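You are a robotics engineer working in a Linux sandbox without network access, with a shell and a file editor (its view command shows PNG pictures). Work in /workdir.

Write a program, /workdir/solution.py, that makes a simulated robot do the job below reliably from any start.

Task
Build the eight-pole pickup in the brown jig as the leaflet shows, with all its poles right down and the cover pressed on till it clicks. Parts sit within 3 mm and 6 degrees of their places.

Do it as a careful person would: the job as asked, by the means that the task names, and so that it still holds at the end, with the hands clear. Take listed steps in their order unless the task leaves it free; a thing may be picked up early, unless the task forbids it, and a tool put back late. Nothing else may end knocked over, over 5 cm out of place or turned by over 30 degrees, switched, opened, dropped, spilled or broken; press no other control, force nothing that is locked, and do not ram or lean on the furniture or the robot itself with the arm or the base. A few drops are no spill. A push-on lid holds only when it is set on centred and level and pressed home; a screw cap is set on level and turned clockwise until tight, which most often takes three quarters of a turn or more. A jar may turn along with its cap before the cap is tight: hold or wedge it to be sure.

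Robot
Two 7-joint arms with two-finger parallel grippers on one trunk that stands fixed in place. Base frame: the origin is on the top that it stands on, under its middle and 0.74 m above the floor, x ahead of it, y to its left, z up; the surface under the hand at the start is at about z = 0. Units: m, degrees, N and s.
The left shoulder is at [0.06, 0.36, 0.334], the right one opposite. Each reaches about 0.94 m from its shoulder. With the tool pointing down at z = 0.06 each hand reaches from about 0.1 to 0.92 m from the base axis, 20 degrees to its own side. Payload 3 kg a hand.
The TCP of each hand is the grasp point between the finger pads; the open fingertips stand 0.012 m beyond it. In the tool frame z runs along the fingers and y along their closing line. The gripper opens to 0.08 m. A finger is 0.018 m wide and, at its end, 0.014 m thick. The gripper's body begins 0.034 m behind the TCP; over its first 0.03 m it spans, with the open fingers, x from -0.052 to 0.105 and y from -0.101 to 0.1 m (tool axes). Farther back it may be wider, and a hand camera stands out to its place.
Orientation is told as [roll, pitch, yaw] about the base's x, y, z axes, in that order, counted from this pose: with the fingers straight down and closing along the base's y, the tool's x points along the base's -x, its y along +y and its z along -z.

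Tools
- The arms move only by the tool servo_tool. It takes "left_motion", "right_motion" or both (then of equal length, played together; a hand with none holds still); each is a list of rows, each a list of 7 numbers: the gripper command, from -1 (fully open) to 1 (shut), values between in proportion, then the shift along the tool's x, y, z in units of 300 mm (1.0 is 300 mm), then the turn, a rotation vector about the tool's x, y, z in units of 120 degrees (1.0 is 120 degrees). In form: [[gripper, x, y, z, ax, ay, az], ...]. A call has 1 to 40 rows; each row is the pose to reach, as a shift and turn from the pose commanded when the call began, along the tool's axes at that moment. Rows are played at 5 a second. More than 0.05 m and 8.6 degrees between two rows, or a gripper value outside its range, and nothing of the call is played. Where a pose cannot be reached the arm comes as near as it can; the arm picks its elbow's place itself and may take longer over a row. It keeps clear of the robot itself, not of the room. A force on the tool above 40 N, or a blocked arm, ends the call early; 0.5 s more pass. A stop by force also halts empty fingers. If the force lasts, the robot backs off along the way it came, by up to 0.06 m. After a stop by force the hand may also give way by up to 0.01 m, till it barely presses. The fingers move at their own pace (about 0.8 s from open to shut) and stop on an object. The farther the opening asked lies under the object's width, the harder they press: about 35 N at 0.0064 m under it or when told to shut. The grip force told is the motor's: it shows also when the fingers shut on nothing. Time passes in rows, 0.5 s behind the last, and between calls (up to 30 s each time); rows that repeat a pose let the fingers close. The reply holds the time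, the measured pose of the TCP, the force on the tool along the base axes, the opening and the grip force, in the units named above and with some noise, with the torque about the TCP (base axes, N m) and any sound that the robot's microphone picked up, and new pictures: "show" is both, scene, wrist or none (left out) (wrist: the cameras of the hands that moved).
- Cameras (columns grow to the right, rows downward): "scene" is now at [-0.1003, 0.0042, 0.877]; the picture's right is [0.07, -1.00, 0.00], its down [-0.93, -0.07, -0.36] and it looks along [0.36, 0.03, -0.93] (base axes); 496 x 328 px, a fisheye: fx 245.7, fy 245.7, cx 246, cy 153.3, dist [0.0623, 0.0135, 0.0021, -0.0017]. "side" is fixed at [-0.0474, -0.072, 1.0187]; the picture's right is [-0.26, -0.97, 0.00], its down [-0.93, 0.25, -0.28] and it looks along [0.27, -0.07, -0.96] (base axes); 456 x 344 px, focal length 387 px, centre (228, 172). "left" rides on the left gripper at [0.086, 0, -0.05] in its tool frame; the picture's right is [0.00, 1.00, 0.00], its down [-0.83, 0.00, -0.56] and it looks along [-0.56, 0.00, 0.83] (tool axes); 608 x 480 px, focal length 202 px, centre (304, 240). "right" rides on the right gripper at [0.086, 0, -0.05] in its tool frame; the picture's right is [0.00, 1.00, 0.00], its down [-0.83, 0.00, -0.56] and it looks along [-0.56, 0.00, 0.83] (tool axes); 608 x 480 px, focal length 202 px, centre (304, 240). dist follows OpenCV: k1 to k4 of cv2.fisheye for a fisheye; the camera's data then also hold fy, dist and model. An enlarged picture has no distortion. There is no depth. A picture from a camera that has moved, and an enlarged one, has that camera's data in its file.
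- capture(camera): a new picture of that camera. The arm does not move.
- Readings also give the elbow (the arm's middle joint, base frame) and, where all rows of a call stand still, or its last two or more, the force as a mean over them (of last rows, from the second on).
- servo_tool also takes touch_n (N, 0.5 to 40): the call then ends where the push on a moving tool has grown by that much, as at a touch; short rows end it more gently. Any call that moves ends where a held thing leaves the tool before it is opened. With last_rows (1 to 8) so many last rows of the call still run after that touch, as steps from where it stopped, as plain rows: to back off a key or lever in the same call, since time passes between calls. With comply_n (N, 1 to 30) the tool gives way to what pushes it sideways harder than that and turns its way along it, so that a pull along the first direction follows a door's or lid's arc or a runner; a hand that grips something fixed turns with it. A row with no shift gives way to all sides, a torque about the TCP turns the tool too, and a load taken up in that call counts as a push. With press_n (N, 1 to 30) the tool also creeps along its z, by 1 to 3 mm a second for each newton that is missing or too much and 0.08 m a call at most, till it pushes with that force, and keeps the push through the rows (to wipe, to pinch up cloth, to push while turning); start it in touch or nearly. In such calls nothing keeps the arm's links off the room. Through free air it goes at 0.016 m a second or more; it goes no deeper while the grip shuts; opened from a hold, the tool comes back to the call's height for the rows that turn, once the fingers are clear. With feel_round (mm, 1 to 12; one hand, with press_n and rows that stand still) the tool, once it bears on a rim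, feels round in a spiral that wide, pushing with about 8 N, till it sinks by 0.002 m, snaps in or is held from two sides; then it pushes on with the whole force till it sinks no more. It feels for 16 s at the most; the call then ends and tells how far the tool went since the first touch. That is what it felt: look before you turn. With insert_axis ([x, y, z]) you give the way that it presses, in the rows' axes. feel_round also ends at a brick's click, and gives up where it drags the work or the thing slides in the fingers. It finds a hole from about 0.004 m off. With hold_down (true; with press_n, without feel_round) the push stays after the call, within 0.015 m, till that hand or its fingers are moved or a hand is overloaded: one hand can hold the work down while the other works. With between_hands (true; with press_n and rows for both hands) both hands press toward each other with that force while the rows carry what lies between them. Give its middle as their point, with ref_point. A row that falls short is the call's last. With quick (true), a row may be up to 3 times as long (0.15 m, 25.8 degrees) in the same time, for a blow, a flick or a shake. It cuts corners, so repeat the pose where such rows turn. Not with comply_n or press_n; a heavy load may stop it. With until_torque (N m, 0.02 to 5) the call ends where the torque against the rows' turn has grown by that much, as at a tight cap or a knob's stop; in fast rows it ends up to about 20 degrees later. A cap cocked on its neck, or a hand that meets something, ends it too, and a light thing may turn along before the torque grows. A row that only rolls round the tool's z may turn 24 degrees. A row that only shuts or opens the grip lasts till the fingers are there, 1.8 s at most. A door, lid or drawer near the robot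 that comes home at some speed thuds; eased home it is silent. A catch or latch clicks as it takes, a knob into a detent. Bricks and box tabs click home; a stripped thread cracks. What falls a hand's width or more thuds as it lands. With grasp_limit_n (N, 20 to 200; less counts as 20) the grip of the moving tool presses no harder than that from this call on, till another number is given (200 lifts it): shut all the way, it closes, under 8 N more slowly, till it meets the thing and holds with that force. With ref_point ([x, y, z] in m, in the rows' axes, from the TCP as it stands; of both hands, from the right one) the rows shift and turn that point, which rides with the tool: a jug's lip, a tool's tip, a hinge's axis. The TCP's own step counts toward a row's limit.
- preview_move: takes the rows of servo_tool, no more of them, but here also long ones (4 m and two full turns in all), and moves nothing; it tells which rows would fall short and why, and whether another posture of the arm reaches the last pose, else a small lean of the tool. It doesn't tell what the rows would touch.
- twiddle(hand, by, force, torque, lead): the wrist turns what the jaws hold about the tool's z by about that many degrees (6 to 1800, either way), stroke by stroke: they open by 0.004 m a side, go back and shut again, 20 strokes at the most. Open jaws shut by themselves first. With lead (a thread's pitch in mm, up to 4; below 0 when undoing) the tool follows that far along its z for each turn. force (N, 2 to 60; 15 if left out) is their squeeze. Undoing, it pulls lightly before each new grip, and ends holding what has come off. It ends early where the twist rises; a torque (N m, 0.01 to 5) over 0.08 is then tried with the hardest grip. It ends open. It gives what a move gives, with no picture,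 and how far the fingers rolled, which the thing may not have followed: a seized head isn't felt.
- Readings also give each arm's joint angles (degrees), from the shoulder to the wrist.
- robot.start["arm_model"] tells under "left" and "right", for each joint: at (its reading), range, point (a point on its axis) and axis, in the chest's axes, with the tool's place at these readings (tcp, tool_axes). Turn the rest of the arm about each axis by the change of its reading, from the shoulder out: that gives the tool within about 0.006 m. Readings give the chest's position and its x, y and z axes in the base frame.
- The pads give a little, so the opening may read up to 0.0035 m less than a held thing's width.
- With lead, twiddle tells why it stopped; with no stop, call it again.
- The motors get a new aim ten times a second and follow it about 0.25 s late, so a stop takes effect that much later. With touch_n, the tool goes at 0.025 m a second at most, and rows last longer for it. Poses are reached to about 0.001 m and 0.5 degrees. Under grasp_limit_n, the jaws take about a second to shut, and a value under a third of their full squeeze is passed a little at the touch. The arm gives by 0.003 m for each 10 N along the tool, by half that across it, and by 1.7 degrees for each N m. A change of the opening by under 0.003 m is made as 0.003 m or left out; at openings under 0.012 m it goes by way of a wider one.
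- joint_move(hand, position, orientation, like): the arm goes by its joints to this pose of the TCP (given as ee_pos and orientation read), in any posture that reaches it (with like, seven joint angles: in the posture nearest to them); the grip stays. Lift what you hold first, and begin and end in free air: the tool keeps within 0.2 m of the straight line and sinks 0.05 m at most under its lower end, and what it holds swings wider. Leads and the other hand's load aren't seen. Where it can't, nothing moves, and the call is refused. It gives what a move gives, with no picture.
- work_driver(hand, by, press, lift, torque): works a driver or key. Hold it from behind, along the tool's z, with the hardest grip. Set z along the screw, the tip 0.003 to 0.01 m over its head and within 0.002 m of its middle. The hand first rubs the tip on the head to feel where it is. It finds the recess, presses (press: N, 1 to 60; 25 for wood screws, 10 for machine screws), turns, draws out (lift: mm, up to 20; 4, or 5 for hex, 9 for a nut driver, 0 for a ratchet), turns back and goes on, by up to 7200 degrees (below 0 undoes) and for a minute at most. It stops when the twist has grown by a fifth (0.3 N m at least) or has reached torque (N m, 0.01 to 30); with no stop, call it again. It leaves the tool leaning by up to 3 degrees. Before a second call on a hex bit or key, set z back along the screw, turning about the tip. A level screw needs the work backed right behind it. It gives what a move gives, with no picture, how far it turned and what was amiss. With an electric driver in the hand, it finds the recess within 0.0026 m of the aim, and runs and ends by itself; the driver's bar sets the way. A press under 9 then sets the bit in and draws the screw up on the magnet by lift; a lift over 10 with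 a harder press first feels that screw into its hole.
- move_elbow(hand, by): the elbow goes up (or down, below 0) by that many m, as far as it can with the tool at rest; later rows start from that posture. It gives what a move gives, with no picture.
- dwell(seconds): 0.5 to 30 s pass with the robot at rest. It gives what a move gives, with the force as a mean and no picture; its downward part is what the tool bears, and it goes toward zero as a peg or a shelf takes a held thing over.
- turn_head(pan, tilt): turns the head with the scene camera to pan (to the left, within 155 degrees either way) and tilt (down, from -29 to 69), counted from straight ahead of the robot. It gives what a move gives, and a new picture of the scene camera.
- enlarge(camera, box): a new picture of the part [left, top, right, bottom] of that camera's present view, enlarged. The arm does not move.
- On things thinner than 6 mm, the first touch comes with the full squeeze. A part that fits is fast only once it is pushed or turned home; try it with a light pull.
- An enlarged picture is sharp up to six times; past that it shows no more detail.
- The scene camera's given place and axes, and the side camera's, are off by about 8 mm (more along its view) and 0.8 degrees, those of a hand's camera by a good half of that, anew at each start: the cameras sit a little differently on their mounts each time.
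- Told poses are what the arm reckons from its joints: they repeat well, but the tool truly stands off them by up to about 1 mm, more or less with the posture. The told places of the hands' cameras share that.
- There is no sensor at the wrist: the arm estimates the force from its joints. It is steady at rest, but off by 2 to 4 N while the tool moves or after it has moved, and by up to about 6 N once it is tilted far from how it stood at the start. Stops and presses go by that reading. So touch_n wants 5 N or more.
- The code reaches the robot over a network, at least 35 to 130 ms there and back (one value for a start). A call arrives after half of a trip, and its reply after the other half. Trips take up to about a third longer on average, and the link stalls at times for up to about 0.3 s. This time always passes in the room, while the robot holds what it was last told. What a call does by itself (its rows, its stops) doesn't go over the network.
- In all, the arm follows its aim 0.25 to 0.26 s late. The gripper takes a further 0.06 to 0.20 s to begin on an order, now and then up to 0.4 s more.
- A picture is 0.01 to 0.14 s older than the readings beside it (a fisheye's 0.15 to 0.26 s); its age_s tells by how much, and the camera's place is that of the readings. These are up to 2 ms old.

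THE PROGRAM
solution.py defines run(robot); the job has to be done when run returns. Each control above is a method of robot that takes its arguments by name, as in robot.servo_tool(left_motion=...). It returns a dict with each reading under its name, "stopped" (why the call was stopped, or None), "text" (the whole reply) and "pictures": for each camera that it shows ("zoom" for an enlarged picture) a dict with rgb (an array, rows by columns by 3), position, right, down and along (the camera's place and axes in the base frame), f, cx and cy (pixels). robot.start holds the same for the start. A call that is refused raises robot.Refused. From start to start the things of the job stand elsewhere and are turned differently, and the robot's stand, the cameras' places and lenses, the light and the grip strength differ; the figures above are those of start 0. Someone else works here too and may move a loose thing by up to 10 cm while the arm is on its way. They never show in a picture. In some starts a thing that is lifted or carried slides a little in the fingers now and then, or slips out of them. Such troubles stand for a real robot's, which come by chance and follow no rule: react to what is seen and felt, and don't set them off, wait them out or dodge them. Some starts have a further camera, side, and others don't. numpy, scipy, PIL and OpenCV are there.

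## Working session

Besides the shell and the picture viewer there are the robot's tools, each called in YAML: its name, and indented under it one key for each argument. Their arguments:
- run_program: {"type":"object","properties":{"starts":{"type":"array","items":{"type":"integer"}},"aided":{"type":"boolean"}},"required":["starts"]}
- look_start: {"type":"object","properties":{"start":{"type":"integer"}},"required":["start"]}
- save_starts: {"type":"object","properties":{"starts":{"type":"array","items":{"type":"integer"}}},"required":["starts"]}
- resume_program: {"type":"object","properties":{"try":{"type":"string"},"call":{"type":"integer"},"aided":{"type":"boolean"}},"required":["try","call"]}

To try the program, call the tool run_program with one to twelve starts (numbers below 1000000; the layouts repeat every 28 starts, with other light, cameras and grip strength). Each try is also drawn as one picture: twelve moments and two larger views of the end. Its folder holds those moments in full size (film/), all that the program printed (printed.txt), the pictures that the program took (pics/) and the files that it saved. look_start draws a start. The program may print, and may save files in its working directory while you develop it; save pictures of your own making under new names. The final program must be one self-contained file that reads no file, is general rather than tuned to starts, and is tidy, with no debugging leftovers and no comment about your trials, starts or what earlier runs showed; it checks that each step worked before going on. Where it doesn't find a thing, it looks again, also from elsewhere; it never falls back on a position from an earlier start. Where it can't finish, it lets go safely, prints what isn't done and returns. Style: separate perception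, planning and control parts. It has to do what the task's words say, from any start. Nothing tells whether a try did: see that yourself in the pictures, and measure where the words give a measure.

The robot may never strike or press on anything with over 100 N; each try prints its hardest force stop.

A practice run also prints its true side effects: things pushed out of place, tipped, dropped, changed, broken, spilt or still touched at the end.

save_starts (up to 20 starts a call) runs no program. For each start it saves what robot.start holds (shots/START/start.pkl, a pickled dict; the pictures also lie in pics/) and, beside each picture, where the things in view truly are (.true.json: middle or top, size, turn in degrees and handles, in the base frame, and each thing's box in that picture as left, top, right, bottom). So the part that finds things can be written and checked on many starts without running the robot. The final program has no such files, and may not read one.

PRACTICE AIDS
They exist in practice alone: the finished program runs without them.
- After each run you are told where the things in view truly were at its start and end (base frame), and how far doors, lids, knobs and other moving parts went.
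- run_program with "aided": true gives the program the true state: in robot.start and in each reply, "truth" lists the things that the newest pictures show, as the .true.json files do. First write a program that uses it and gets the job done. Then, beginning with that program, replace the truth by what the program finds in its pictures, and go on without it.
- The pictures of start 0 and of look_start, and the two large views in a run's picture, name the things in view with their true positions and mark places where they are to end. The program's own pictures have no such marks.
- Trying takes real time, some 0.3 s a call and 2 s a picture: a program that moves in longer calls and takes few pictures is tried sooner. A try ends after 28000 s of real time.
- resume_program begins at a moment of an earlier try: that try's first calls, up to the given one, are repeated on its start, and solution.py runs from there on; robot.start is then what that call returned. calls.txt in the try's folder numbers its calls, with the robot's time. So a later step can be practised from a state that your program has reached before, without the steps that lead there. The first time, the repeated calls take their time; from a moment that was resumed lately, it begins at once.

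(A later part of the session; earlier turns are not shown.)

run_program:
  starts: [140,141,142,143,144,145,146,147,148,149]

```text
start 140: the program ran to its end; ended at 480 s after 452 calls; force stops 0; side effects: none; picture: runs/031_start140/film.png
truly, at the start (base frame, m): brass baseplate middle [0.246, -0.26, 0.009], turned 130.0 degrees; flat ceramic magnet middle [0.143, -0.117, 0.003], turned -122.0 degrees; wound copper coil middle [0.225, -0.043, 0.006], turned 2.0 degrees; wound copper coil middle [0.111, -0.219, 0.006], turned 71.0 degrees; steel pole piece middle [0.341, -0.415, 0.012], turned -29.0 degrees; steel pole piece middle [0.435, -0.035, 0.012], turned -109.0 degrees; steel pole piece middle [0.454, -0.104, 0.012], turned 95.0 degrees; steel pole piece middle [0.281, -0.369, 0.012], turned 123.0 degrees; steel pole piece middle [0.346, -0.313, 0.012], turned 35.0 degrees; steel pole piece middle [0.389, -0.189, 0.012], turned -40.0 degrees; cream pickup cover middle [0.34, -0.066, 0.008], turned -6.0 degrees; pickup leaflet middle [0.581, -0.15, 0.133], turned -90.0 degrees; carton leaflet middle [0.504, -0.72, 0.133], turned -90.0 degrees; boxed tuner set middle [0.3, -0.575, 0.017], turned -90.0 degrees; boxed pickup middle [0.225, -0.46, 0.018], turned 0.0 degrees; boxed knob set middle [0.3, -0.7, 0.015], turned -90.0 degrees
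truly, at the end (base frame, m): brass baseplate middle [0.326, -0.196, 0.023], turned 90.0 degrees; flat ceramic magnet middle [0.326, -0.196, 0.019], turned -90.0 degrees; wound copper coil middle [0.314, -0.196, 0.028], turned 90.0 degrees; wound copper coil middle [0.337, -0.196, 0.028], turned 90.0 degrees; steel pole piece middle [0.337, -0.224, 0.028], turned -30.0 degrees; steel pole piece middle [0.338, -0.206, 0.028], turned -121.0 degrees; steel pole piece middle [0.338, -0.186, 0.028], turned 79.0 degrees; steel pole piece middle [0.314, -0.186, 0.028], turned -134.0 degrees; steel pole piece middle [0.314, -0.205, 0.028], turned 34.0 degrees; steel pole piece middle [0.315, -0.224, 0.028], turned -168.0 degrees; cream pickup cover middle [0.326, -0.196, 0.029], turned 90.0 degrees; pickup leaflet middle [0.581, -0.15, 0.133], turned -90.0 degrees; brown shipping carton back top flap middle [0.204, -0.78, 0.011], turned to 0.0 degrees (shut 90.0, open 0.0); boxed bridge middle [0.3, -0.82, 0.014], turned -90.0 degrees; boxed knob set middle [0.3, -0.7, 0.015], turned -90.0 degrees; brown shipping carton back wall middle [0.115, -0.78, 0.011], turned to 178.0 degrees (shut 90.0, open 0.0)
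truly, parts that move: brown shipping carton left top flap turns from 90 (shut) to 0 (open) degrees: 0 at the start, 0 to 0 on the way, 0 at the end; brown shipping carton back top flap turns from 90 (shut) to 0 (open) degrees: 0 at the start, 0 to 0 on the way, 0 at the end; brown shipping carton left wall turns from 90 (shut) to 0 (open) degrees: 2 at the start, 2 to 2 on the way, 2 at the end; brown shipping carton left bottom flap turns from 90 (shut) to 0 (open) degrees: 0 at the start, 0 to 0 on the way, 0 at the end; brown shipping carton front top flap turns from 90 (shut) to 0 (open) degrees: 0 at the start, 0 to 0 on the way, 0 at the end; brown shipping carton back wall turns from 90 (shut) to 0 (open) degrees: 178 at the start, 178 to 178 on the way, 178 at the end
[129] DROP 3 [ 338. -185.   54.  -90.  -10.    0.]
[134] Setback: a part has slipped from the fingers.
[313] DROP 9 [ 338. -186.   65.  -30.  -10.   -0.]
[318] Setback: a part has slipped from the fingers.
[450] The pickup is built.
real 862 calls 452

start 141: the program ran to its end; ended at 756 s after 658 calls; force stops 0; side effects: none; picture: runs/031_start141/film.png
truly, at the start (base frame, m): brass baseplate middle [0.159, -0.109, 0.009], turned -99.0 degrees; flat ceramic magnet middle [0.278, -0.283, 0.003], turned -4.0 degrees; wound copper coil middle [0.208, -0.312, 0.006], turned 83.0 degrees; wound copper coil middle [0.452, -0.091, 0.006], turned -78.0 degrees; steel pole piece middle [0.157, -0.274, 0.012], turned 66.0 degrees; steel pole piece middle [0.446, -0.021, 0.012], turned -106.0 degrees; steel pole piece middle [0.408, -0.404, 0.012], turned 10.0 degrees; steel pole piece middle [0.372, -0.166, 0.012], turned -8.0 degrees; steel pole piece middle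 [0.298, -0.382, 0.012], turned -10.0 degrees; steel pole piece middle [0.381, -0.195, 0.012], turned -68.0 degrees; steel pole piece middle [0.373, -0.234, 0.012], turned 77.0 degrees; steel pole piece middle [0.182, -0.213, 0.012], turned -31.0 degrees; cream pickup cover middle [0.329, -0.071, 0.008], turned -120.0 degrees; pickup leaflet middle [0.59, -0.14, 0.133], turned -91.0 degrees; boxed pickup middle [0.225, -0.46, 0.018], turned 0.0 degrees; boxed tuner set middle [0.3, -0.575, 0.017], turned -90.0 degrees
truly, at the end (base frame, m): brass baseplate middle [0.324, -0.196, 0.023], turned -90.0 degrees; flat ceramic magnet middle [0.324, -0.195, 0.019], turned 90.0 degrees; wound copper coil middle [0.312, -0.196, 0.028], turned 90.0 degrees; wound copper coil middle [0.335, -0.195, 0.028], turned -90.0 degrees; steel pole piece middle [0.336, -0.224, 0.028], turned 124.0 degrees; steel pole piece middle [0.336, -0.186, 0.028], turned -122.0 degrees; steel pole piece middle [0.336, -0.205, 0.028], turned 11.0 degrees; steel pole piece middle [0.336, -0.167, 0.028], turned -10.0 degrees; steel pole piece middle [0.312, -0.224, 0.028], turned 78.0 degrees; steel pole piece middle [0.312, -0.205, 0.028], turned -15.0 degrees; cream pickup cover middle [0.324, -0.196, 0.029], turned -90.0 degrees; pickup leaflet middle [0.59, -0.14, 0.133], turned -91.0 degrees; brown shipping carton back top flap middle [0.204, -0.78, 0.011], turned to 0.0 degrees (shut 90.0, open 0.0); boxed bridge middle [0.3, -0.82, 0.014], turned -90.0 degrees; boxed knob set middle [0.3, -0.7, 0.015], turned -90.0 degrees; brown shipping carton back wall middle [0.115, -0.78, 0.011], turned to 178.0 degrees (shut 90.0, open 0.0)
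truly, parts that move: brown shipping carton left top flap turns from 90 (shut) to 0 (open) degrees: 0 at the start, 0 to 0 on the way, 0 at the end; brown shipping carton back top flap turns from 90 (shut) to 0 (open) degrees: 0 at the start, 0 to 0 on the way, 0 at the end; brown shipping carton back wall turns from 90 (shut) to 0 (open) degrees: 178 at the start, 178 to 178 on the way, 178 at the end; brown shipping carton left wall turns from 90 (shut) to 0 (open) degrees: 2 at the start, 2 to 2 on the way, 2 at the end; brown shipping carton front top flap turns from 90 (shut) to 0 (open) degrees: 0 at the start, 0 to 0 on the way, 0 at the end; brown shipping carton left bottom flap turns from 90 (shut) to 0 (open) degrees: 0 at the start, 0 to 0 on the way, 0 at the end
[106] DROP 2 [ 314. -167.   56.   90.   30.   -0.]
[111] Setback: a part has slipped from the fingers.
[260] DROP 5 [ 313. -185.   67. -165.   -0.    0.]
[265] Setback: a part has slipped from the fingers.
[324] Setback: the jig is not where it was.
[424] Setback: the jig is not where it was.
[655] The pickup is built.
real 1337 calls 657

start 142: the program ran to its end; ended at 818 s after 534 calls; force stops 0; side effects: none; picture: runs/031_start142/film.png
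truly, at the start (base frame, m): brass baseplate middle [0.232, -0.262, 0.009], turned -135.0 degrees; flat ceramic magnet middle [0.1, -0.488, 0.003], turned 79.0 degrees; wound copper coil middle [0.204, -0.382, 0.006], turned -89.0 degrees; wound copper coil middle [0.193, -0.539, 0.006], turned 76.0 degrees; steel pole piece middle [0.244, -0.334, 0.012], turned 161.0 degrees; steel pole piece middle [0.245, -0.536, 0.012], turned 178.0 degrees; steel pole piece middle [0.323, -0.579, 0.012], turned -147.0 degrees; steel pole piece middle [0.425, -0.543, 0.012], turned -62.0 degrees; steel pole piece middle [0.256, -0.492, 0.012], turned -32.0 degrees; steel pole piece middle [0.385, -0.458, 0.012], turned -163.0 degrees; steel pole piece middle [0.336, -0.315, 0.012], turned 94.0 degrees; cream pickup cover middle [0.411, -0.299, 0.008], turned -75.0 degrees; brown shipping carton left bottom flap middle [0.03, -0.8, 0.008], turned to 0.0 degrees (shut 90.0, open 0.0); brown shipping carton left wall middle [0.115, -0.8, 0.008], turned to 2.0 degrees (shut 90.0, open 0.0); brown shipping carton front bottom flap middle [0.026, -0.83, 0.002], turned to 0.0 degrees (shut 90.0, open 0.0); brown shipping carton left top flap middle [0.2, -0.8, 0.008], turned to 0.0 degrees (shut 90.0, open 0.0)
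truly, at the end (base frame, m): brass baseplate middle [0.325, -0.396, 0.023], turned -90.0 degrees; flat ceramic magnet middle [0.325, -0.395, 0.019], turned -90.0 degrees; wound copper coil middle [0.314, -0.395, 0.028], turned -90.0 degrees; wound copper coil middle [0.337, -0.395, 0.028], turned -90.0 degrees; steel pole piece middle [0.337, -0.424, 0.028], turned -152.0 degrees; steel pole piece middle [0.314, -0.386, 0.028], turned -132.0 degrees; steel pole piece middle [0.337, -0.367, 0.028], turned 43.0 degrees; steel pole piece middle [0.337, -0.405, 0.028], turned 13.0 degrees; steel pole piece middle [0.314, -0.423, 0.028], turned -163.0 degrees; steel pole piece middle [0.337, -0.386, 0.028], turned -81.0 degrees; steel pole piece middle [0.314, -0.404, 0.028], turned 80.0 degrees; cream pickup cover middle [0.325, -0.396, 0.029], turned -90.0 degrees; teal guitar body middle [0.346, 0.021, 0.035], turned -90.0 degrees; boxed tuner set middle [0.3, -0.775, 0.017], turned -90.0 degrees; brown shipping carton left top flap middle [0.2, -0.8, 0.008], turned to 0.0 degrees (shut 90.0, open 0.0); boxed pickup middle [0.225, -0.66, 0.018], turned 0.0 degrees
truly, parts that move: brown shipping carton left bottom flap turns from 90 (shut) to 0 (open) degrees: 0 at the start, 0 to 0 on the way, 0 at the end; brown shipping carton left wall turns from 90 (shut) to 0 (open) degrees: 2 at the start, 2 to 2 on the way, 2 at the end; brown shipping carton front bottom flap turns from 90 (shut) to 0 (open) degrees: 0 at the start, 0 to 0 on the way, 0 at the end; brown shipping carton left top flap turns from 90 (shut) to 0 (open) degrees: 0 at the start, 0 to 0 on the way, 0 at the end; brown shipping carton front top flap turns from 90 (shut) to 0 (open) degrees: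 0 at the start, 0 to 0 on the way, 0 at the end
[59] DROP 0 [ 325. -396.   29.  -90.  -10.    0.]
[238] Setback: the right arm finds no way to [ 240. -395.   21.].
[440] Setback: the cover is not where it was.
[525] The pickup is built.
real 1285 calls 527

start 143: the program ran to its end; ended at 632 s after 522 calls; force stops 0; side effects: none; picture: runs/031_start143/film.png
truly, at the start (base frame, m): brass baseplate middle [0.105, -0.185, 0.009], turned -55.0 degrees; flat ceramic magnet middle [0.179, -0.207, 0.003], turned -80.0 degrees; wound copper coil middle [0.268, -0.279, 0.006], turned 99.0 degrees; wound copper coil middle [0.322, -0.483, 0.006], turned -93.0 degrees; steel pole piece middle [0.416, -0.233, 0.012], turned 81.0 degrees; steel pole piece middle [0.383, -0.336, 0.012], turned -136.0 degrees; steel pole piece middle [0.295, -0.118, 0.012], turned -170.0 degrees; steel pole piece middle [0.279, -0.361, 0.012], turned 33.0 degrees; steel pole piece middle [0.464, -0.307, 0.012], turned -112.0 degrees; steel pole piece middle [0.38, -0.24, 0.012], turned -74.0 degrees; cream pickup cover middle [0.271, -0.171, 0.008], turned -1.0 degrees; pickup leaflet middle [0.589, -0.241, 0.133], turned -93.0 degrees; boxed tuner set middle [0.3, -0.675, 0.017], turned -90.0 degrees; hardware leaflet middle [0.614, 0.28, 0.133], turned -90.0 degrees; boxed pickup middle [0.225, -0.56, 0.018], turned 0.0 degrees; carton leaflet middle [0.504, -0.82, 0.133], turned -90.0 degrees
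truly, at the end (base frame, m): brass baseplate middle [0.324, -0.294, 0.023], turned -90.0 degrees; flat ceramic magnet middle [0.324, -0.294, 0.019], turned -89.0 degrees; wound copper coil middle [0.336, -0.294, 0.028], turned 90.0 degrees; wound copper coil middle [0.312, -0.295, 0.028], turned -90.0 degrees; cream pickup cover middle [0.324, -0.294, 0.029], turned 89.0 degrees; teal guitar body middle [0.346, 0.121, 0.035], turned -90.0 degrees; pickup leaflet middle [0.589, -0.241, 0.133], turned -93.0 degrees; boxed knob set middle [0.3, -0.8, 0.015], turned -90.0 degrees; brown shipping carton left top flap middle [0.2, -0.7, 0.008], turned to 0.0 degrees (shut 90.0, open 0.0); brown shipping carton back top flap middle [0.204, -0.88, 0.011], turned to 0.0 degrees (shut 90.0, open 0.0); brown shipping carton front top flap middle [0.204, -0.73, 0.002], turned to 0.0 degrees (shut 90.0, open 0.0); boxed tuner set middle [0.3, -0.675, 0.017], turned -90.0 degrees; carton leaflet middle [0.504, -0.82, 0.133], turned -90.0 degrees
truly, parts that move: brown shipping carton left top flap turns from 90 (shut) to 0 (open) degrees: 0 at the start, 0 to 0 on the way, 0 at the end; brown shipping carton back top flap turns from 90 (shut) to 0 (open) degrees: 0 at the start, 0 to 0 on the way, 0 at the end; brown shipping carton front top flap turns from 90 (shut) to 0 (open) degrees: 0 at the start, 0 to 0 on the way, 0 at the end
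[63] DROP 0 [ 250. -150.   56.  154.   10.    0.]
[68] Setback: a part has slipped from the fingers.
[434] DROP 12 [ 324. -294.   60.  -90.    0.    0.]
[439] Setback: a part has slipped from the fingers.
[514] The pickup is built.
real 1034 calls 522

start 144: the program ran to its end; ended at 529 s after 448 calls; force stops 0; side effects: none; picture: runs/031_start144/film.png
truly, at the start (base frame, m): brass baseplate middle [0.242, -0.058, 0.009], turned 90.0 degrees; flat ceramic magnet middle [0.107, -0.237, 0.003], turned 37.0 degrees; wound copper coil middle [0.082, -0.135, 0.006], turned 75.0 degrees; wound copper coil middle [0.447, -0.131, 0.006], turned -87.0 degrees; steel pole piece middle [0.403, -0.36, 0.012], turned 23.0 degrees; steel pole piece middle [0.307, -0.34, 0.012], turned 38.0 degrees; steel pole piece middle [0.379, -0.225, 0.012], turned 154.0 degrees; steel pole piece middle [0.245, -0.273, 0.012], turned 132.0 degrees; steel pole piece middle [0.216, -0.161, 0.012], turned 177.0 degrees; steel pole piece middle [0.244, -0.211, 0.012], turned 175.0 degrees; steel pole piece middle [0.366, -0.288, 0.012], turned -95.0 degrees; cream pickup cover middle [0.357, -0.063, 0.008], turned 115.0 degrees; pickup leaflet middle [0.585, -0.16, 0.133], turned -90.0 degrees; boxed tuner set middle [0.3, -0.575, 0.017], turned -90.0 degrees; carton leaflet middle [0.504, -0.72, 0.133], turned -90.0 degrees; boxed pickup middle [0.225, -0.46, 0.018], turned 0.0 degrees
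truly, at the end (base frame, m): brass baseplate middle [0.325, -0.196, 0.023], turned 90.0 degrees; flat ceramic magnet middle [0.326, -0.196, 0.019], turned 90.0 degrees; wound copper coil middle [0.313, -0.196, 0.028], turned 90.0 degrees; wound copper coil middle [0.337, -0.196, 0.028], turned -91.0 degrees; steel pole piece middle [0.337, -0.225, 0.028], turned 51.0 degrees; steel pole piece middle [0.337, -0.206, 0.028], turned 22.0 degrees; steel pole piece middle [0.338, -0.186, 0.028], turned 37.0 degrees; steel pole piece middle [0.313, -0.167, 0.028], turned 151.0 degrees; steel pole piece middle [0.312, -0.224, 0.028], turned 131.0 degrees; steel pole piece middle [0.313, -0.205, 0.028], turned -168.0 degrees; steel pole piece middle [0.313, -0.186, 0.028], turned -171.0 degrees; steel pole piece middle [0.337, -0.168, 0.028], turned -96.0 degrees; cream pickup cover middle [0.325, -0.196, 0.029], turned 89.0 degrees; pickup leaflet middle [0.585, -0.16, 0.133], turned -90.0 degrees; brown shipping carton back top flap middle [0.204, -0.78, 0.011], turned to 0.0 degrees (shut 90.0, open 0.0); boxed bridge middle [0.3, -0.82, 0.014], turned -90.0 degrees
truly, parts that move: brown shipping carton left top flap turns from 90 (shut) to 0 (open) degrees: 0 at the start, 0 to 0 on the way, 0 at the end; brown shipping carton back top flap turns from 90 (shut) to 0 (open) degrees: 0 at the start, 0 to 0 on the way, 0 at the end; brown shipping carton left wall turns from 90 (shut) to 0 (open) degrees: 2 at the start, 2 to 2 on the way, 2 at the end
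[57] Setback: a part has slipped from the fingers.
[200] DROP 3 [ 336. -185.   55.  -90.  -10.   -0.]
[205] Setback: a part has slipped from the fingers.
[446] The pickup is built.
real 897 calls 448

start 145: the program ran to its end; ended at 512 s after 469 calls; force stops 0; side effects: none; picture: runs/031_start145/film.png
truly, at the start (base frame, m): brass baseplate middle [0.21, -0.233, 0.009], turned 63.0 degrees; flat ceramic magnet middle [0.3, -0.329, 0.003], turned -119.0 degrees; wound copper coil middle [0.2, -0.344, 0.006], turned -86.0 degrees; wound copper coil middle [0.432, -0.092, 0.006], turned -98.0 degrees; steel pole piece middle [0.469, -0.019, 0.012], turned -143.0 degrees; steel pole piece middle [0.391, -0.07, 0.012], turned -105.0 degrees; steel pole piece middle [0.463, -0.194, 0.012], turned -4.0 degrees; steel pole piece middle [0.309, -0.27, 0.012], turned 36.0 degrees; steel pole piece middle [0.421, -0.381, 0.012], turned -24.0 degrees; steel pole piece middle [0.367, -0.289, 0.012], turned 75.0 degrees; steel pole piece middle [0.37, -0.161, 0.012], turned -63.0 degrees; cream pickup cover middle [0.274, -0.056, 0.008], turned -27.0 degrees; pickup leaflet middle [0.594, -0.167, 0.133], turned -89.0 degrees; boxed tuner set middle [0.3, -0.575, 0.017], turned -90.0 degrees; boxed pickup middle [0.225, -0.46, 0.018], turned 0.0 degrees; carton leaflet middle [0.504, -0.72, 0.133], turned -90.0 degrees
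truly, at the end (base frame, m): brass baseplate middle [0.326, -0.196, 0.023], turned 90.0 degrees; flat ceramic magnet middle [0.326, -0.196, 0.019], turned -90.0 degrees; wound copper coil middle [0.338, -0.196, 0.028], turned -90.0 degrees; wound copper coil middle [0.313, -0.196, 0.028], turned -90.0 degrees; steel pole piece middle [0.313, -0.225, 0.028], turned -18.0 degrees; steel pole piece middle [0.337, -0.206, 0.028], turned 31.0 degrees; steel pole piece middle [0.338, -0.225, 0.028], turned -24.0 degrees; steel pole piece middle [0.314, -0.206, 0.028], turned 75.0 degrees; cream pickup cover middle [0.326, -0.196, 0.029], turned 90.0 degrees; pickup leaflet middle [0.594, -0.167, 0.133], turned -89.0 degrees; brown shipping carton back top flap middle [0.204, -0.78, 0.011], turned to 0.0 degrees (shut 90.0, open 0.0); boxed bridge middle [0.3, -0.82, 0.014], turned -90.0 degrees; boxed knob set middle [0.3, -0.7, 0.015], turned -90.0 degrees; brown shipping carton back wall middle [0.115, -0.78, 0.011], turned to 178.0 degrees (shut 90.0, open 0.0)
truly, parts that move: brown shipping carton left top flap turns from 90 (shut) to 0 (open) degrees: 0 at the start, 0 to 0 on the way, 0 at the end; brown shipping carton back top flap turns from 90 (shut) to 0 (open) degrees: 0 at the start, 0 to 0 on the way, 0 at the end; brown shipping carton back wall turns from 90 (shut) to 0 (open) degrees: 178 at the start, 178 to 178 on the way, 178 at the end; brown shipping carton front top flap turns from 90 (shut) to 0 (open) degrees: 0 at the start, 0 to 0 on the way, 0 at the end; brown shipping carton left wall turns from 90 (shut) to 0 (open) degrees: 2 at the start, 2 to 2 on the way, 2 at the end
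[80] DROP 1 [ 326. -197.   34.  -90.   -0.    0.]
[85] Setback: a part has slipped from the fingers.
[369] DROP 11 [ 338. -225.   66.  120.   20.   -0.]
[374] Setback: a part has slipped from the fingers.
[467] The pickup is built.
real 871 calls 469

start 146: the program ran to its end; ended at 567 s after 482 calls; force stops 0; side effects: none; picture: runs/031_start146/film.png
truly, at the start (base frame, m): brass baseplate middle [0.159, -0.086, 0.009], turned -174.0 degrees; flat ceramic magnet middle [0.17, -0.178, 0.003], turned -62.0 degrees; wound copper coil middle [0.273, -0.325, 0.006], turned -19.0 degrees; wound copper coil middle [0.449, -0.084, 0.006], turned -109.0 degrees; steel pole piece middle [0.39, -0.348, 0.012], turned 167.0 degrees; steel pole piece middle [0.458, -0.359, 0.012], turned -32.0 degrees; steel pole piece middle [0.375, -0.169, 0.012], turned 34.0 degrees; steel pole piece middle [0.367, -0.3, 0.012], turned 96.0 degrees; cream pickup cover middle [0.353, -0.075, 0.008], turned -4.0 degrees; pickup leaflet middle [0.593, -0.162, 0.133], turned -90.0 degrees; carton leaflet middle [0.504, -0.72, 0.133], turned -90.0 degrees; boxed tuner set middle [0.3, -0.575, 0.017], turned -90.0 degrees; boxed pickup middle [0.225, -0.46, 0.018], turned 0.0 degrees; hardware leaflet middle [0.614, 0.38, 0.133], turned -90.0 degrees; teal guitar body middle [0.346, 0.221, 0.035], turned -90.0 degrees; boxed knob set middle [0.3, -0.7, 0.015], turned -90.0 degrees
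truly, at the end (base frame, m): brass baseplate middle [0.324, -0.195, 0.023], turned 90.0 degrees; flat ceramic magnet middle [0.324, -0.195, 0.019], turned -89.0 degrees; wound copper coil middle [0.313, -0.195, 0.028], turned 90.0 degrees; wound copper coil middle [0.335, -0.195, 0.028], turned -90.0 degrees; steel pole piece middle [0.313, -0.224, 0.028], turned 167.0 degrees; steel pole piece middle [0.336, -0.223, 0.028], turned 149.0 degrees; steel pole piece middle [0.336, -0.204, 0.028], turned -68.0 degrees; steel pole piece middle [0.336, -0.185, 0.028], turned 83.0 degrees; steel pole piece middle [0.313, -0.205, 0.028], turned 96.0 degrees; steel pole piece middle [0.312, -0.186, 0.028], turned 81.0 degrees; cream pickup cover middle [0.324, -0.195, 0.029], turned -90.0 degrees; pickup leaflet middle [0.593, -0.162, 0.133], turned -90.0 degrees; brown shipping carton back top flap middle [0.204, -0.78, 0.011], turned to 0.0 degrees (shut 90.0, open 0.0); boxed bridge middle [0.3, -0.82, 0.014], turned -90.0 degrees; boxed knob set middle [0.3, -0.7, 0.015], turned -90.0 degrees; brown shipping carton back wall middle [0.115, -0.78, 0.011], turned to 178.0 degrees (shut 90.0, open 0.0)
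truly, parts that move: brown shipping carton left top flap turns from 90 (shut) to 0 (open) degrees: 0 at the start, 0 to 0 on the way, 0 at the end; brown shipping carton front top flap turns from 90 (shut) to 0 (open) degrees: 0 at the start, 0 to 0 on the way, 0 at the end; brown shipping carton back top flap turns from 90 (shut) to 0 (open) degrees: 0 at the start, 0 to 0 on the way, 0 at the end; brown shipping carton left wall turns from 90 (shut) to 0 (open) degrees: 2 at the start, 2 to 2 on the way, 2 at the end; brown shipping carton left bottom flap turns from 90 (shut) to 0 (open) degrees: 0 at the start, 0 to 0 on the way, 0 at the end; brown shipping carton back wall turns from 90 (shut) to 0 (open) degrees: 178 at the start, 178 to 178 on the way, 178 at the end
[85] DROP 1 [ 325. -188.   38.  -90.   -0.   -0.]
[90] Setback: a part has slipped from the fingers.
[390] DROP 12 [348. -96.  66. -18.   0.   0.]
[395] Setback: a part has slipped from the fingers.
[480] The pickup is built.
real 948 calls 482

start 147: the program ran to its end; ended at 618 s after 512 calls; force stops 0; side effects: none; picture: runs/031_start147/film.png
truly, at the start (base frame, m): brass baseplate middle [0.242, -0.317, 0.009], turned 42.0 degrees; flat ceramic magnet middle [0.154, -0.155, 0.003], turned -85.0 degrees; wound copper coil middle [0.21, -0.167, 0.006], turned -94.0 degrees; wound copper coil middle [0.442, -0.13, 0.006], turned -73.0 degrees; steel pole piece middle [0.358, -0.272, 0.012], turned -64.0 degrees; steel pole piece middle [0.373, -0.355, 0.012], turned 17.0 degrees; steel pole piece middle [0.372, -0.307, 0.012], turned 47.0 degrees; steel pole piece middle [0.463, -0.351, 0.012], turned -39.0 degrees; steel pole piece middle [0.454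, -0.017, 0.012], turned 127.0 degrees; steel pole piece middle [0.267, -0.136, 0.012], turned -46.0 degrees; steel pole piece middle [0.375, -0.409, 0.012], turned 103.0 degrees; steel pole piece middle [0.266, -0.177, 0.012], turned -118.0 degrees; cream pickup cover middle [0.253, -0.055, 0.008], turned -15.0 degrees; pickup leaflet middle [0.594, -0.146, 0.133], turned -88.0 degrees; boxed pickup middle [0.225, -0.46, 0.018], turned 0.0 degrees; boxed tuner set middle [0.3, -0.575, 0.017], turned -90.0 degrees
truly, at the end (base frame, m): brass baseplate middle [0.326, -0.195, 0.023], turned 90.0 degrees; flat ceramic magnet middle [0.326, -0.195, 0.019], turned -90.0 degrees; wound copper coil middle [0.314, -0.196, 0.028], turned -91.0 degrees; wound copper coil middle [0.337, -0.195, 0.028], turned -90.0 degrees; cream pickup cover middle [0.326, -0.195, 0.029], turned -90.0 degrees; pickup leaflet middle [0.594, -0.146, 0.133], turned -88.0 degrees; brown shipping carton back top flap middle [0.204, -0.78, 0.011], turned to 0.0 degrees (shut 90.0, open 0.0); boxed bridge middle [0.3, -0.82, 0.014], turned -90.0 degrees; boxed knob set middle [0.3, -0.7, 0.015], turned -90.0 degrees; brown shipping carton back wall middle [0.115, -0.78, 0.011], turned to 178.0 degrees (shut 90.0, open 0.0)
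truly, parts that move: brown shipping carton back top flap turns from 90 (shut) to 0 (open) degrees: 0 at the start, 0 to 0 on the way, 0 at the end; brown shipping carton left top flap turns from 90 (shut) to 0 (open) degrees: 0 at the start, 0 to 0 on the way, 0 at the end; brown shipping carton back wall turns from 90 (shut) to 0 (open) degrees: 178 at the start, 178 to 178 on the way, 178 at the end
[58] DROP 0 [ 325. -196.   53.  -90.    0.   -0.]
[63] Setback: a part has slipped from the fingers.
[424] DROP 12 [ 326. -195.   59.  -90.   -0.   -0.]
[429] Setback: a part has slipped from the fingers.
[504] The pickup is built.
real 985 calls 512

start 148: the program ran to its end; ended at 544 s after 476 calls; force stops 0; side effects: none; picture: runs/031_start148/film.png
truly, at the start (base frame, m): brass baseplate middle [0.111, -0.163, 0.009], turned 62.0 degrees; flat ceramic magnet middle [0.142, -0.267, 0.003], turned 73.0 degrees; wound copper coil middle [0.216, -0.273, 0.006], turned -136.0 degrees; wound copper coil middle [0.326, -0.366, 0.006], turned -150.0 degrees; steel pole piece middle [0.445, -0.029, 0.012], turned 164.0 degrees; steel pole piece middle [0.419, -0.096, 0.012], turned -2.0 degrees; steel pole piece middle [0.284, -0.273, 0.012], turned -159.0 degrees; steel pole piece middle [0.401, -0.152, 0.012], turned -73.0 degrees; steel pole piece middle [0.269, -0.199, 0.012], turned 39.0 degrees; steel pole piece middle [0.241, -0.07, 0.012], turned -136.0 degrees; steel pole piece middle [0.408, -0.125, 0.012], turned -96.0 degrees; cream pickup cover middle [0.336, -0.061, 0.008], turned -4.0 degrees; pickup leaflet middle [0.581, -0.196, 0.133], turned -89.0 degrees; boxed tuner set middle [0.3, -0.575, 0.017], turned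 -90.0 degrees; boxed pickup middle [0.225, -0.46, 0.018], turned 0.0 degrees; brown shipping carton left top flap middle [0.2, -0.6, 0.008], turned to 0.0 degrees (shut 90.0, open 0.0)
truly, at the end (base frame, m): brass baseplate middle [0.326, -0.196, 0.023], turned 90.0 degrees; flat ceramic magnet middle [0.325, -0.196, 0.019], turned 90.0 degrees; wound copper coil middle [0.337, -0.196, 0.028], turned -90.0 degrees; wound copper coil middle [0.313, -0.196, 0.028], turned -90.0 degrees; steel pole piece middle [0.313, -0.206, 0.028], turned 134.0 degrees; steel pole piece middle [0.313, -0.225, 0.028], turned -13.0 degrees; steel pole piece middle [0.313, -0.168, 0.028], turned -16.0 degrees; steel pole piece middle [0.338, -0.225, 0.028], turned -166.0 degrees; steel pole piece middle [0.338, -0.187, 0.028], turned -74.0 degrees; steel pole piece middle [0.338, -0.168, 0.028], turned 39.0 degrees; steel pole piece middle [0.313, -0.187, 0.028], turned -136.0 degrees; steel pole piece middle [0.337, -0.206, 0.028], turned -111.0 degrees; cream pickup cover middle [0.326, -0.196, 0.029], turned -90.0 degrees; pickup leaflet middle [0.581, -0.196, 0.133], turned -89.0 degrees; brown shipping carton back top flap middle [0.204, -0.78, 0.011], turned to 0.0 degrees (shut 90.0, open 0.0); boxed bridge middle [0.3, -0.82, 0.014], turned -90.0 degrees
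truly, parts that move: brown shipping carton left top flap turns from 90 (shut) to 0 (open) degrees: 0 at the start, 0 to 0 on the way, 0 at the end; brown shipping carton back top flap turns from 90 (shut) to 0 (open) degrees: 0 at the start, 0 to 0 on the way, 0 at the end; brown shipping carton left wall turns from 90 (shut) to 0 (open) degrees: 2 at the start, 2 to 2 on the way, 2 at the end
[61] DROP 0 [ 325. -195.   43.  -90.   -0.    0.]
[66] Setback: a part has slipped from the fingers.
[176] DROP 1 [ 325. -172.   67.  -90.  -27.    0.]
[181] Setback: the magnet is held so that it cannot be set in.
[474] The pickup is built.
real 958 calls 476

start 149: the program ran to its end; ended at 649 s after 555 calls; force stops 1, the hardest at 40 N; side effects: none; picture: runs/031_start149/film.png
truly, at the start (base frame, m): brass baseplate middle [0.104, -0.187, 0.009], turned -92.0 degrees; flat ceramic magnet middle [0.334, -0.35, 0.003], turned 33.0 degrees; wound copper coil middle [0.231, -0.359, 0.006], turned -59.0 degrees; wound copper coil middle [0.45, -0.106, 0.006], turned -82.0 degrees; steel pole piece middle [0.332, -0.278, 0.012], turned -24.0 degrees; steel pole piece middle [0.385, -0.211, 0.012], turned -128.0 degrees; steel pole piece middle [0.386, -0.159, 0.012], turned 89.0 degrees; cream pickup cover middle [0.364, -0.074, 0.008], turned 42.0 degrees; carton leaflet middle [0.504, -0.72, 0.133], turned -90.0 degrees; boxed tuner set middle [0.3, -0.575, 0.017], turned -90.0 degrees; pickup leaflet middle [0.592, -0.242, 0.133], turned -91.0 degrees; boxed pickup middle [0.225, -0.46, 0.018], turned 0.0 degrees; boxed knob set middle [0.3, -0.7, 0.015], turned -90.0 degrees; brown shipping carton left top flap middle [0.2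, -0.6, 0.008], turned to 0.0 degrees (shut 90.0, open 0.0); brown shipping carton front top flap middle [0.204, -0.63, 0.002], turned to 0.0 degrees (shut 90.0, open 0.0); teal guitar body middle [0.346, 0.221, 0.035], turned -90.0 degrees
truly, at the end (base frame, m): brass baseplate middle [0.326, -0.196, 0.023], turned -90.0 degrees; flat ceramic magnet middle [0.326, -0.196, 0.019], turned 90.0 degrees; wound copper coil middle [0.338, -0.196, 0.028], turned -90.0 degrees; wound copper coil middle [0.314, -0.196, 0.028], turned -90.0 degrees; steel pole piece middle [0.315, -0.224, 0.028], turned -24.0 degrees; steel pole piece middle [0.314, -0.187, 0.028], turned 147.0 degrees; steel pole piece middle [0.314, -0.167, 0.028], turned -127.0 degrees; steel pole piece middle [0.338, -0.224, 0.028], turned 101.0 degrees; steel pole piece middle [0.338, -0.187, 0.028], turned 63.0 degrees; steel pole piece middle [0.314, -0.206, 0.028], turned 77.0 degrees; steel pole piece middle [0.338, -0.206, 0.028], turned 78.0 degrees; steel pole piece middle [0.338, -0.167, 0.028], turned 60.0 degrees; cream pickup cover middle [0.326, -0.196, 0.029], turned 90.0 degrees; pickup leaflet middle [0.592, -0.242, 0.133], turned -91.0 degrees; brown shipping carton back top flap middle [0.204, -0.78, 0.011], turned to 0.0 degrees (shut 90.0, open 0.0); boxed bridge middle [0.3, -0.82, 0.014], turned -90.0 degrees
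truly, parts that move: brown shipping carton left top flap turns from 90 (shut) to 0 (open) degrees: 0 at the start, 0 to 0 on the way, 0 at the end; brown shipping carton front top flap turns from 90 (shut) to 0 (open) degrees: 0 at the start, 0 to 0 on the way, 0 at the end; brown shipping carton back top flap turns from 90 (shut) to 0 (open) degrees: 0 at the start, 0 to 0 on the way, 0 at the end; brown shipping carton left wall turns from 90 (shut) to 0 (open) degrees: 2 at the start, 2 to 2 on the way, 2 at the end; brown shipping carton left bottom flap turns from 90 (shut) to 0 (open) degrees: 0 at the start, 0 to 0 on the way, 0 at the end
[100] DROP 2 [ 315. -216.   63.  -90.   10.   -0.]
[105] Setback: a part has slipped from the fingers.
[207] DROP 3 [ 337. -216.   54.  -90.    1.   -0.]
[212] Setback: a part has slipped from the fingers.
[402] Setback: the pole has to be taken in another way.
[553] The pickup is built.
real 1099 calls 555
```

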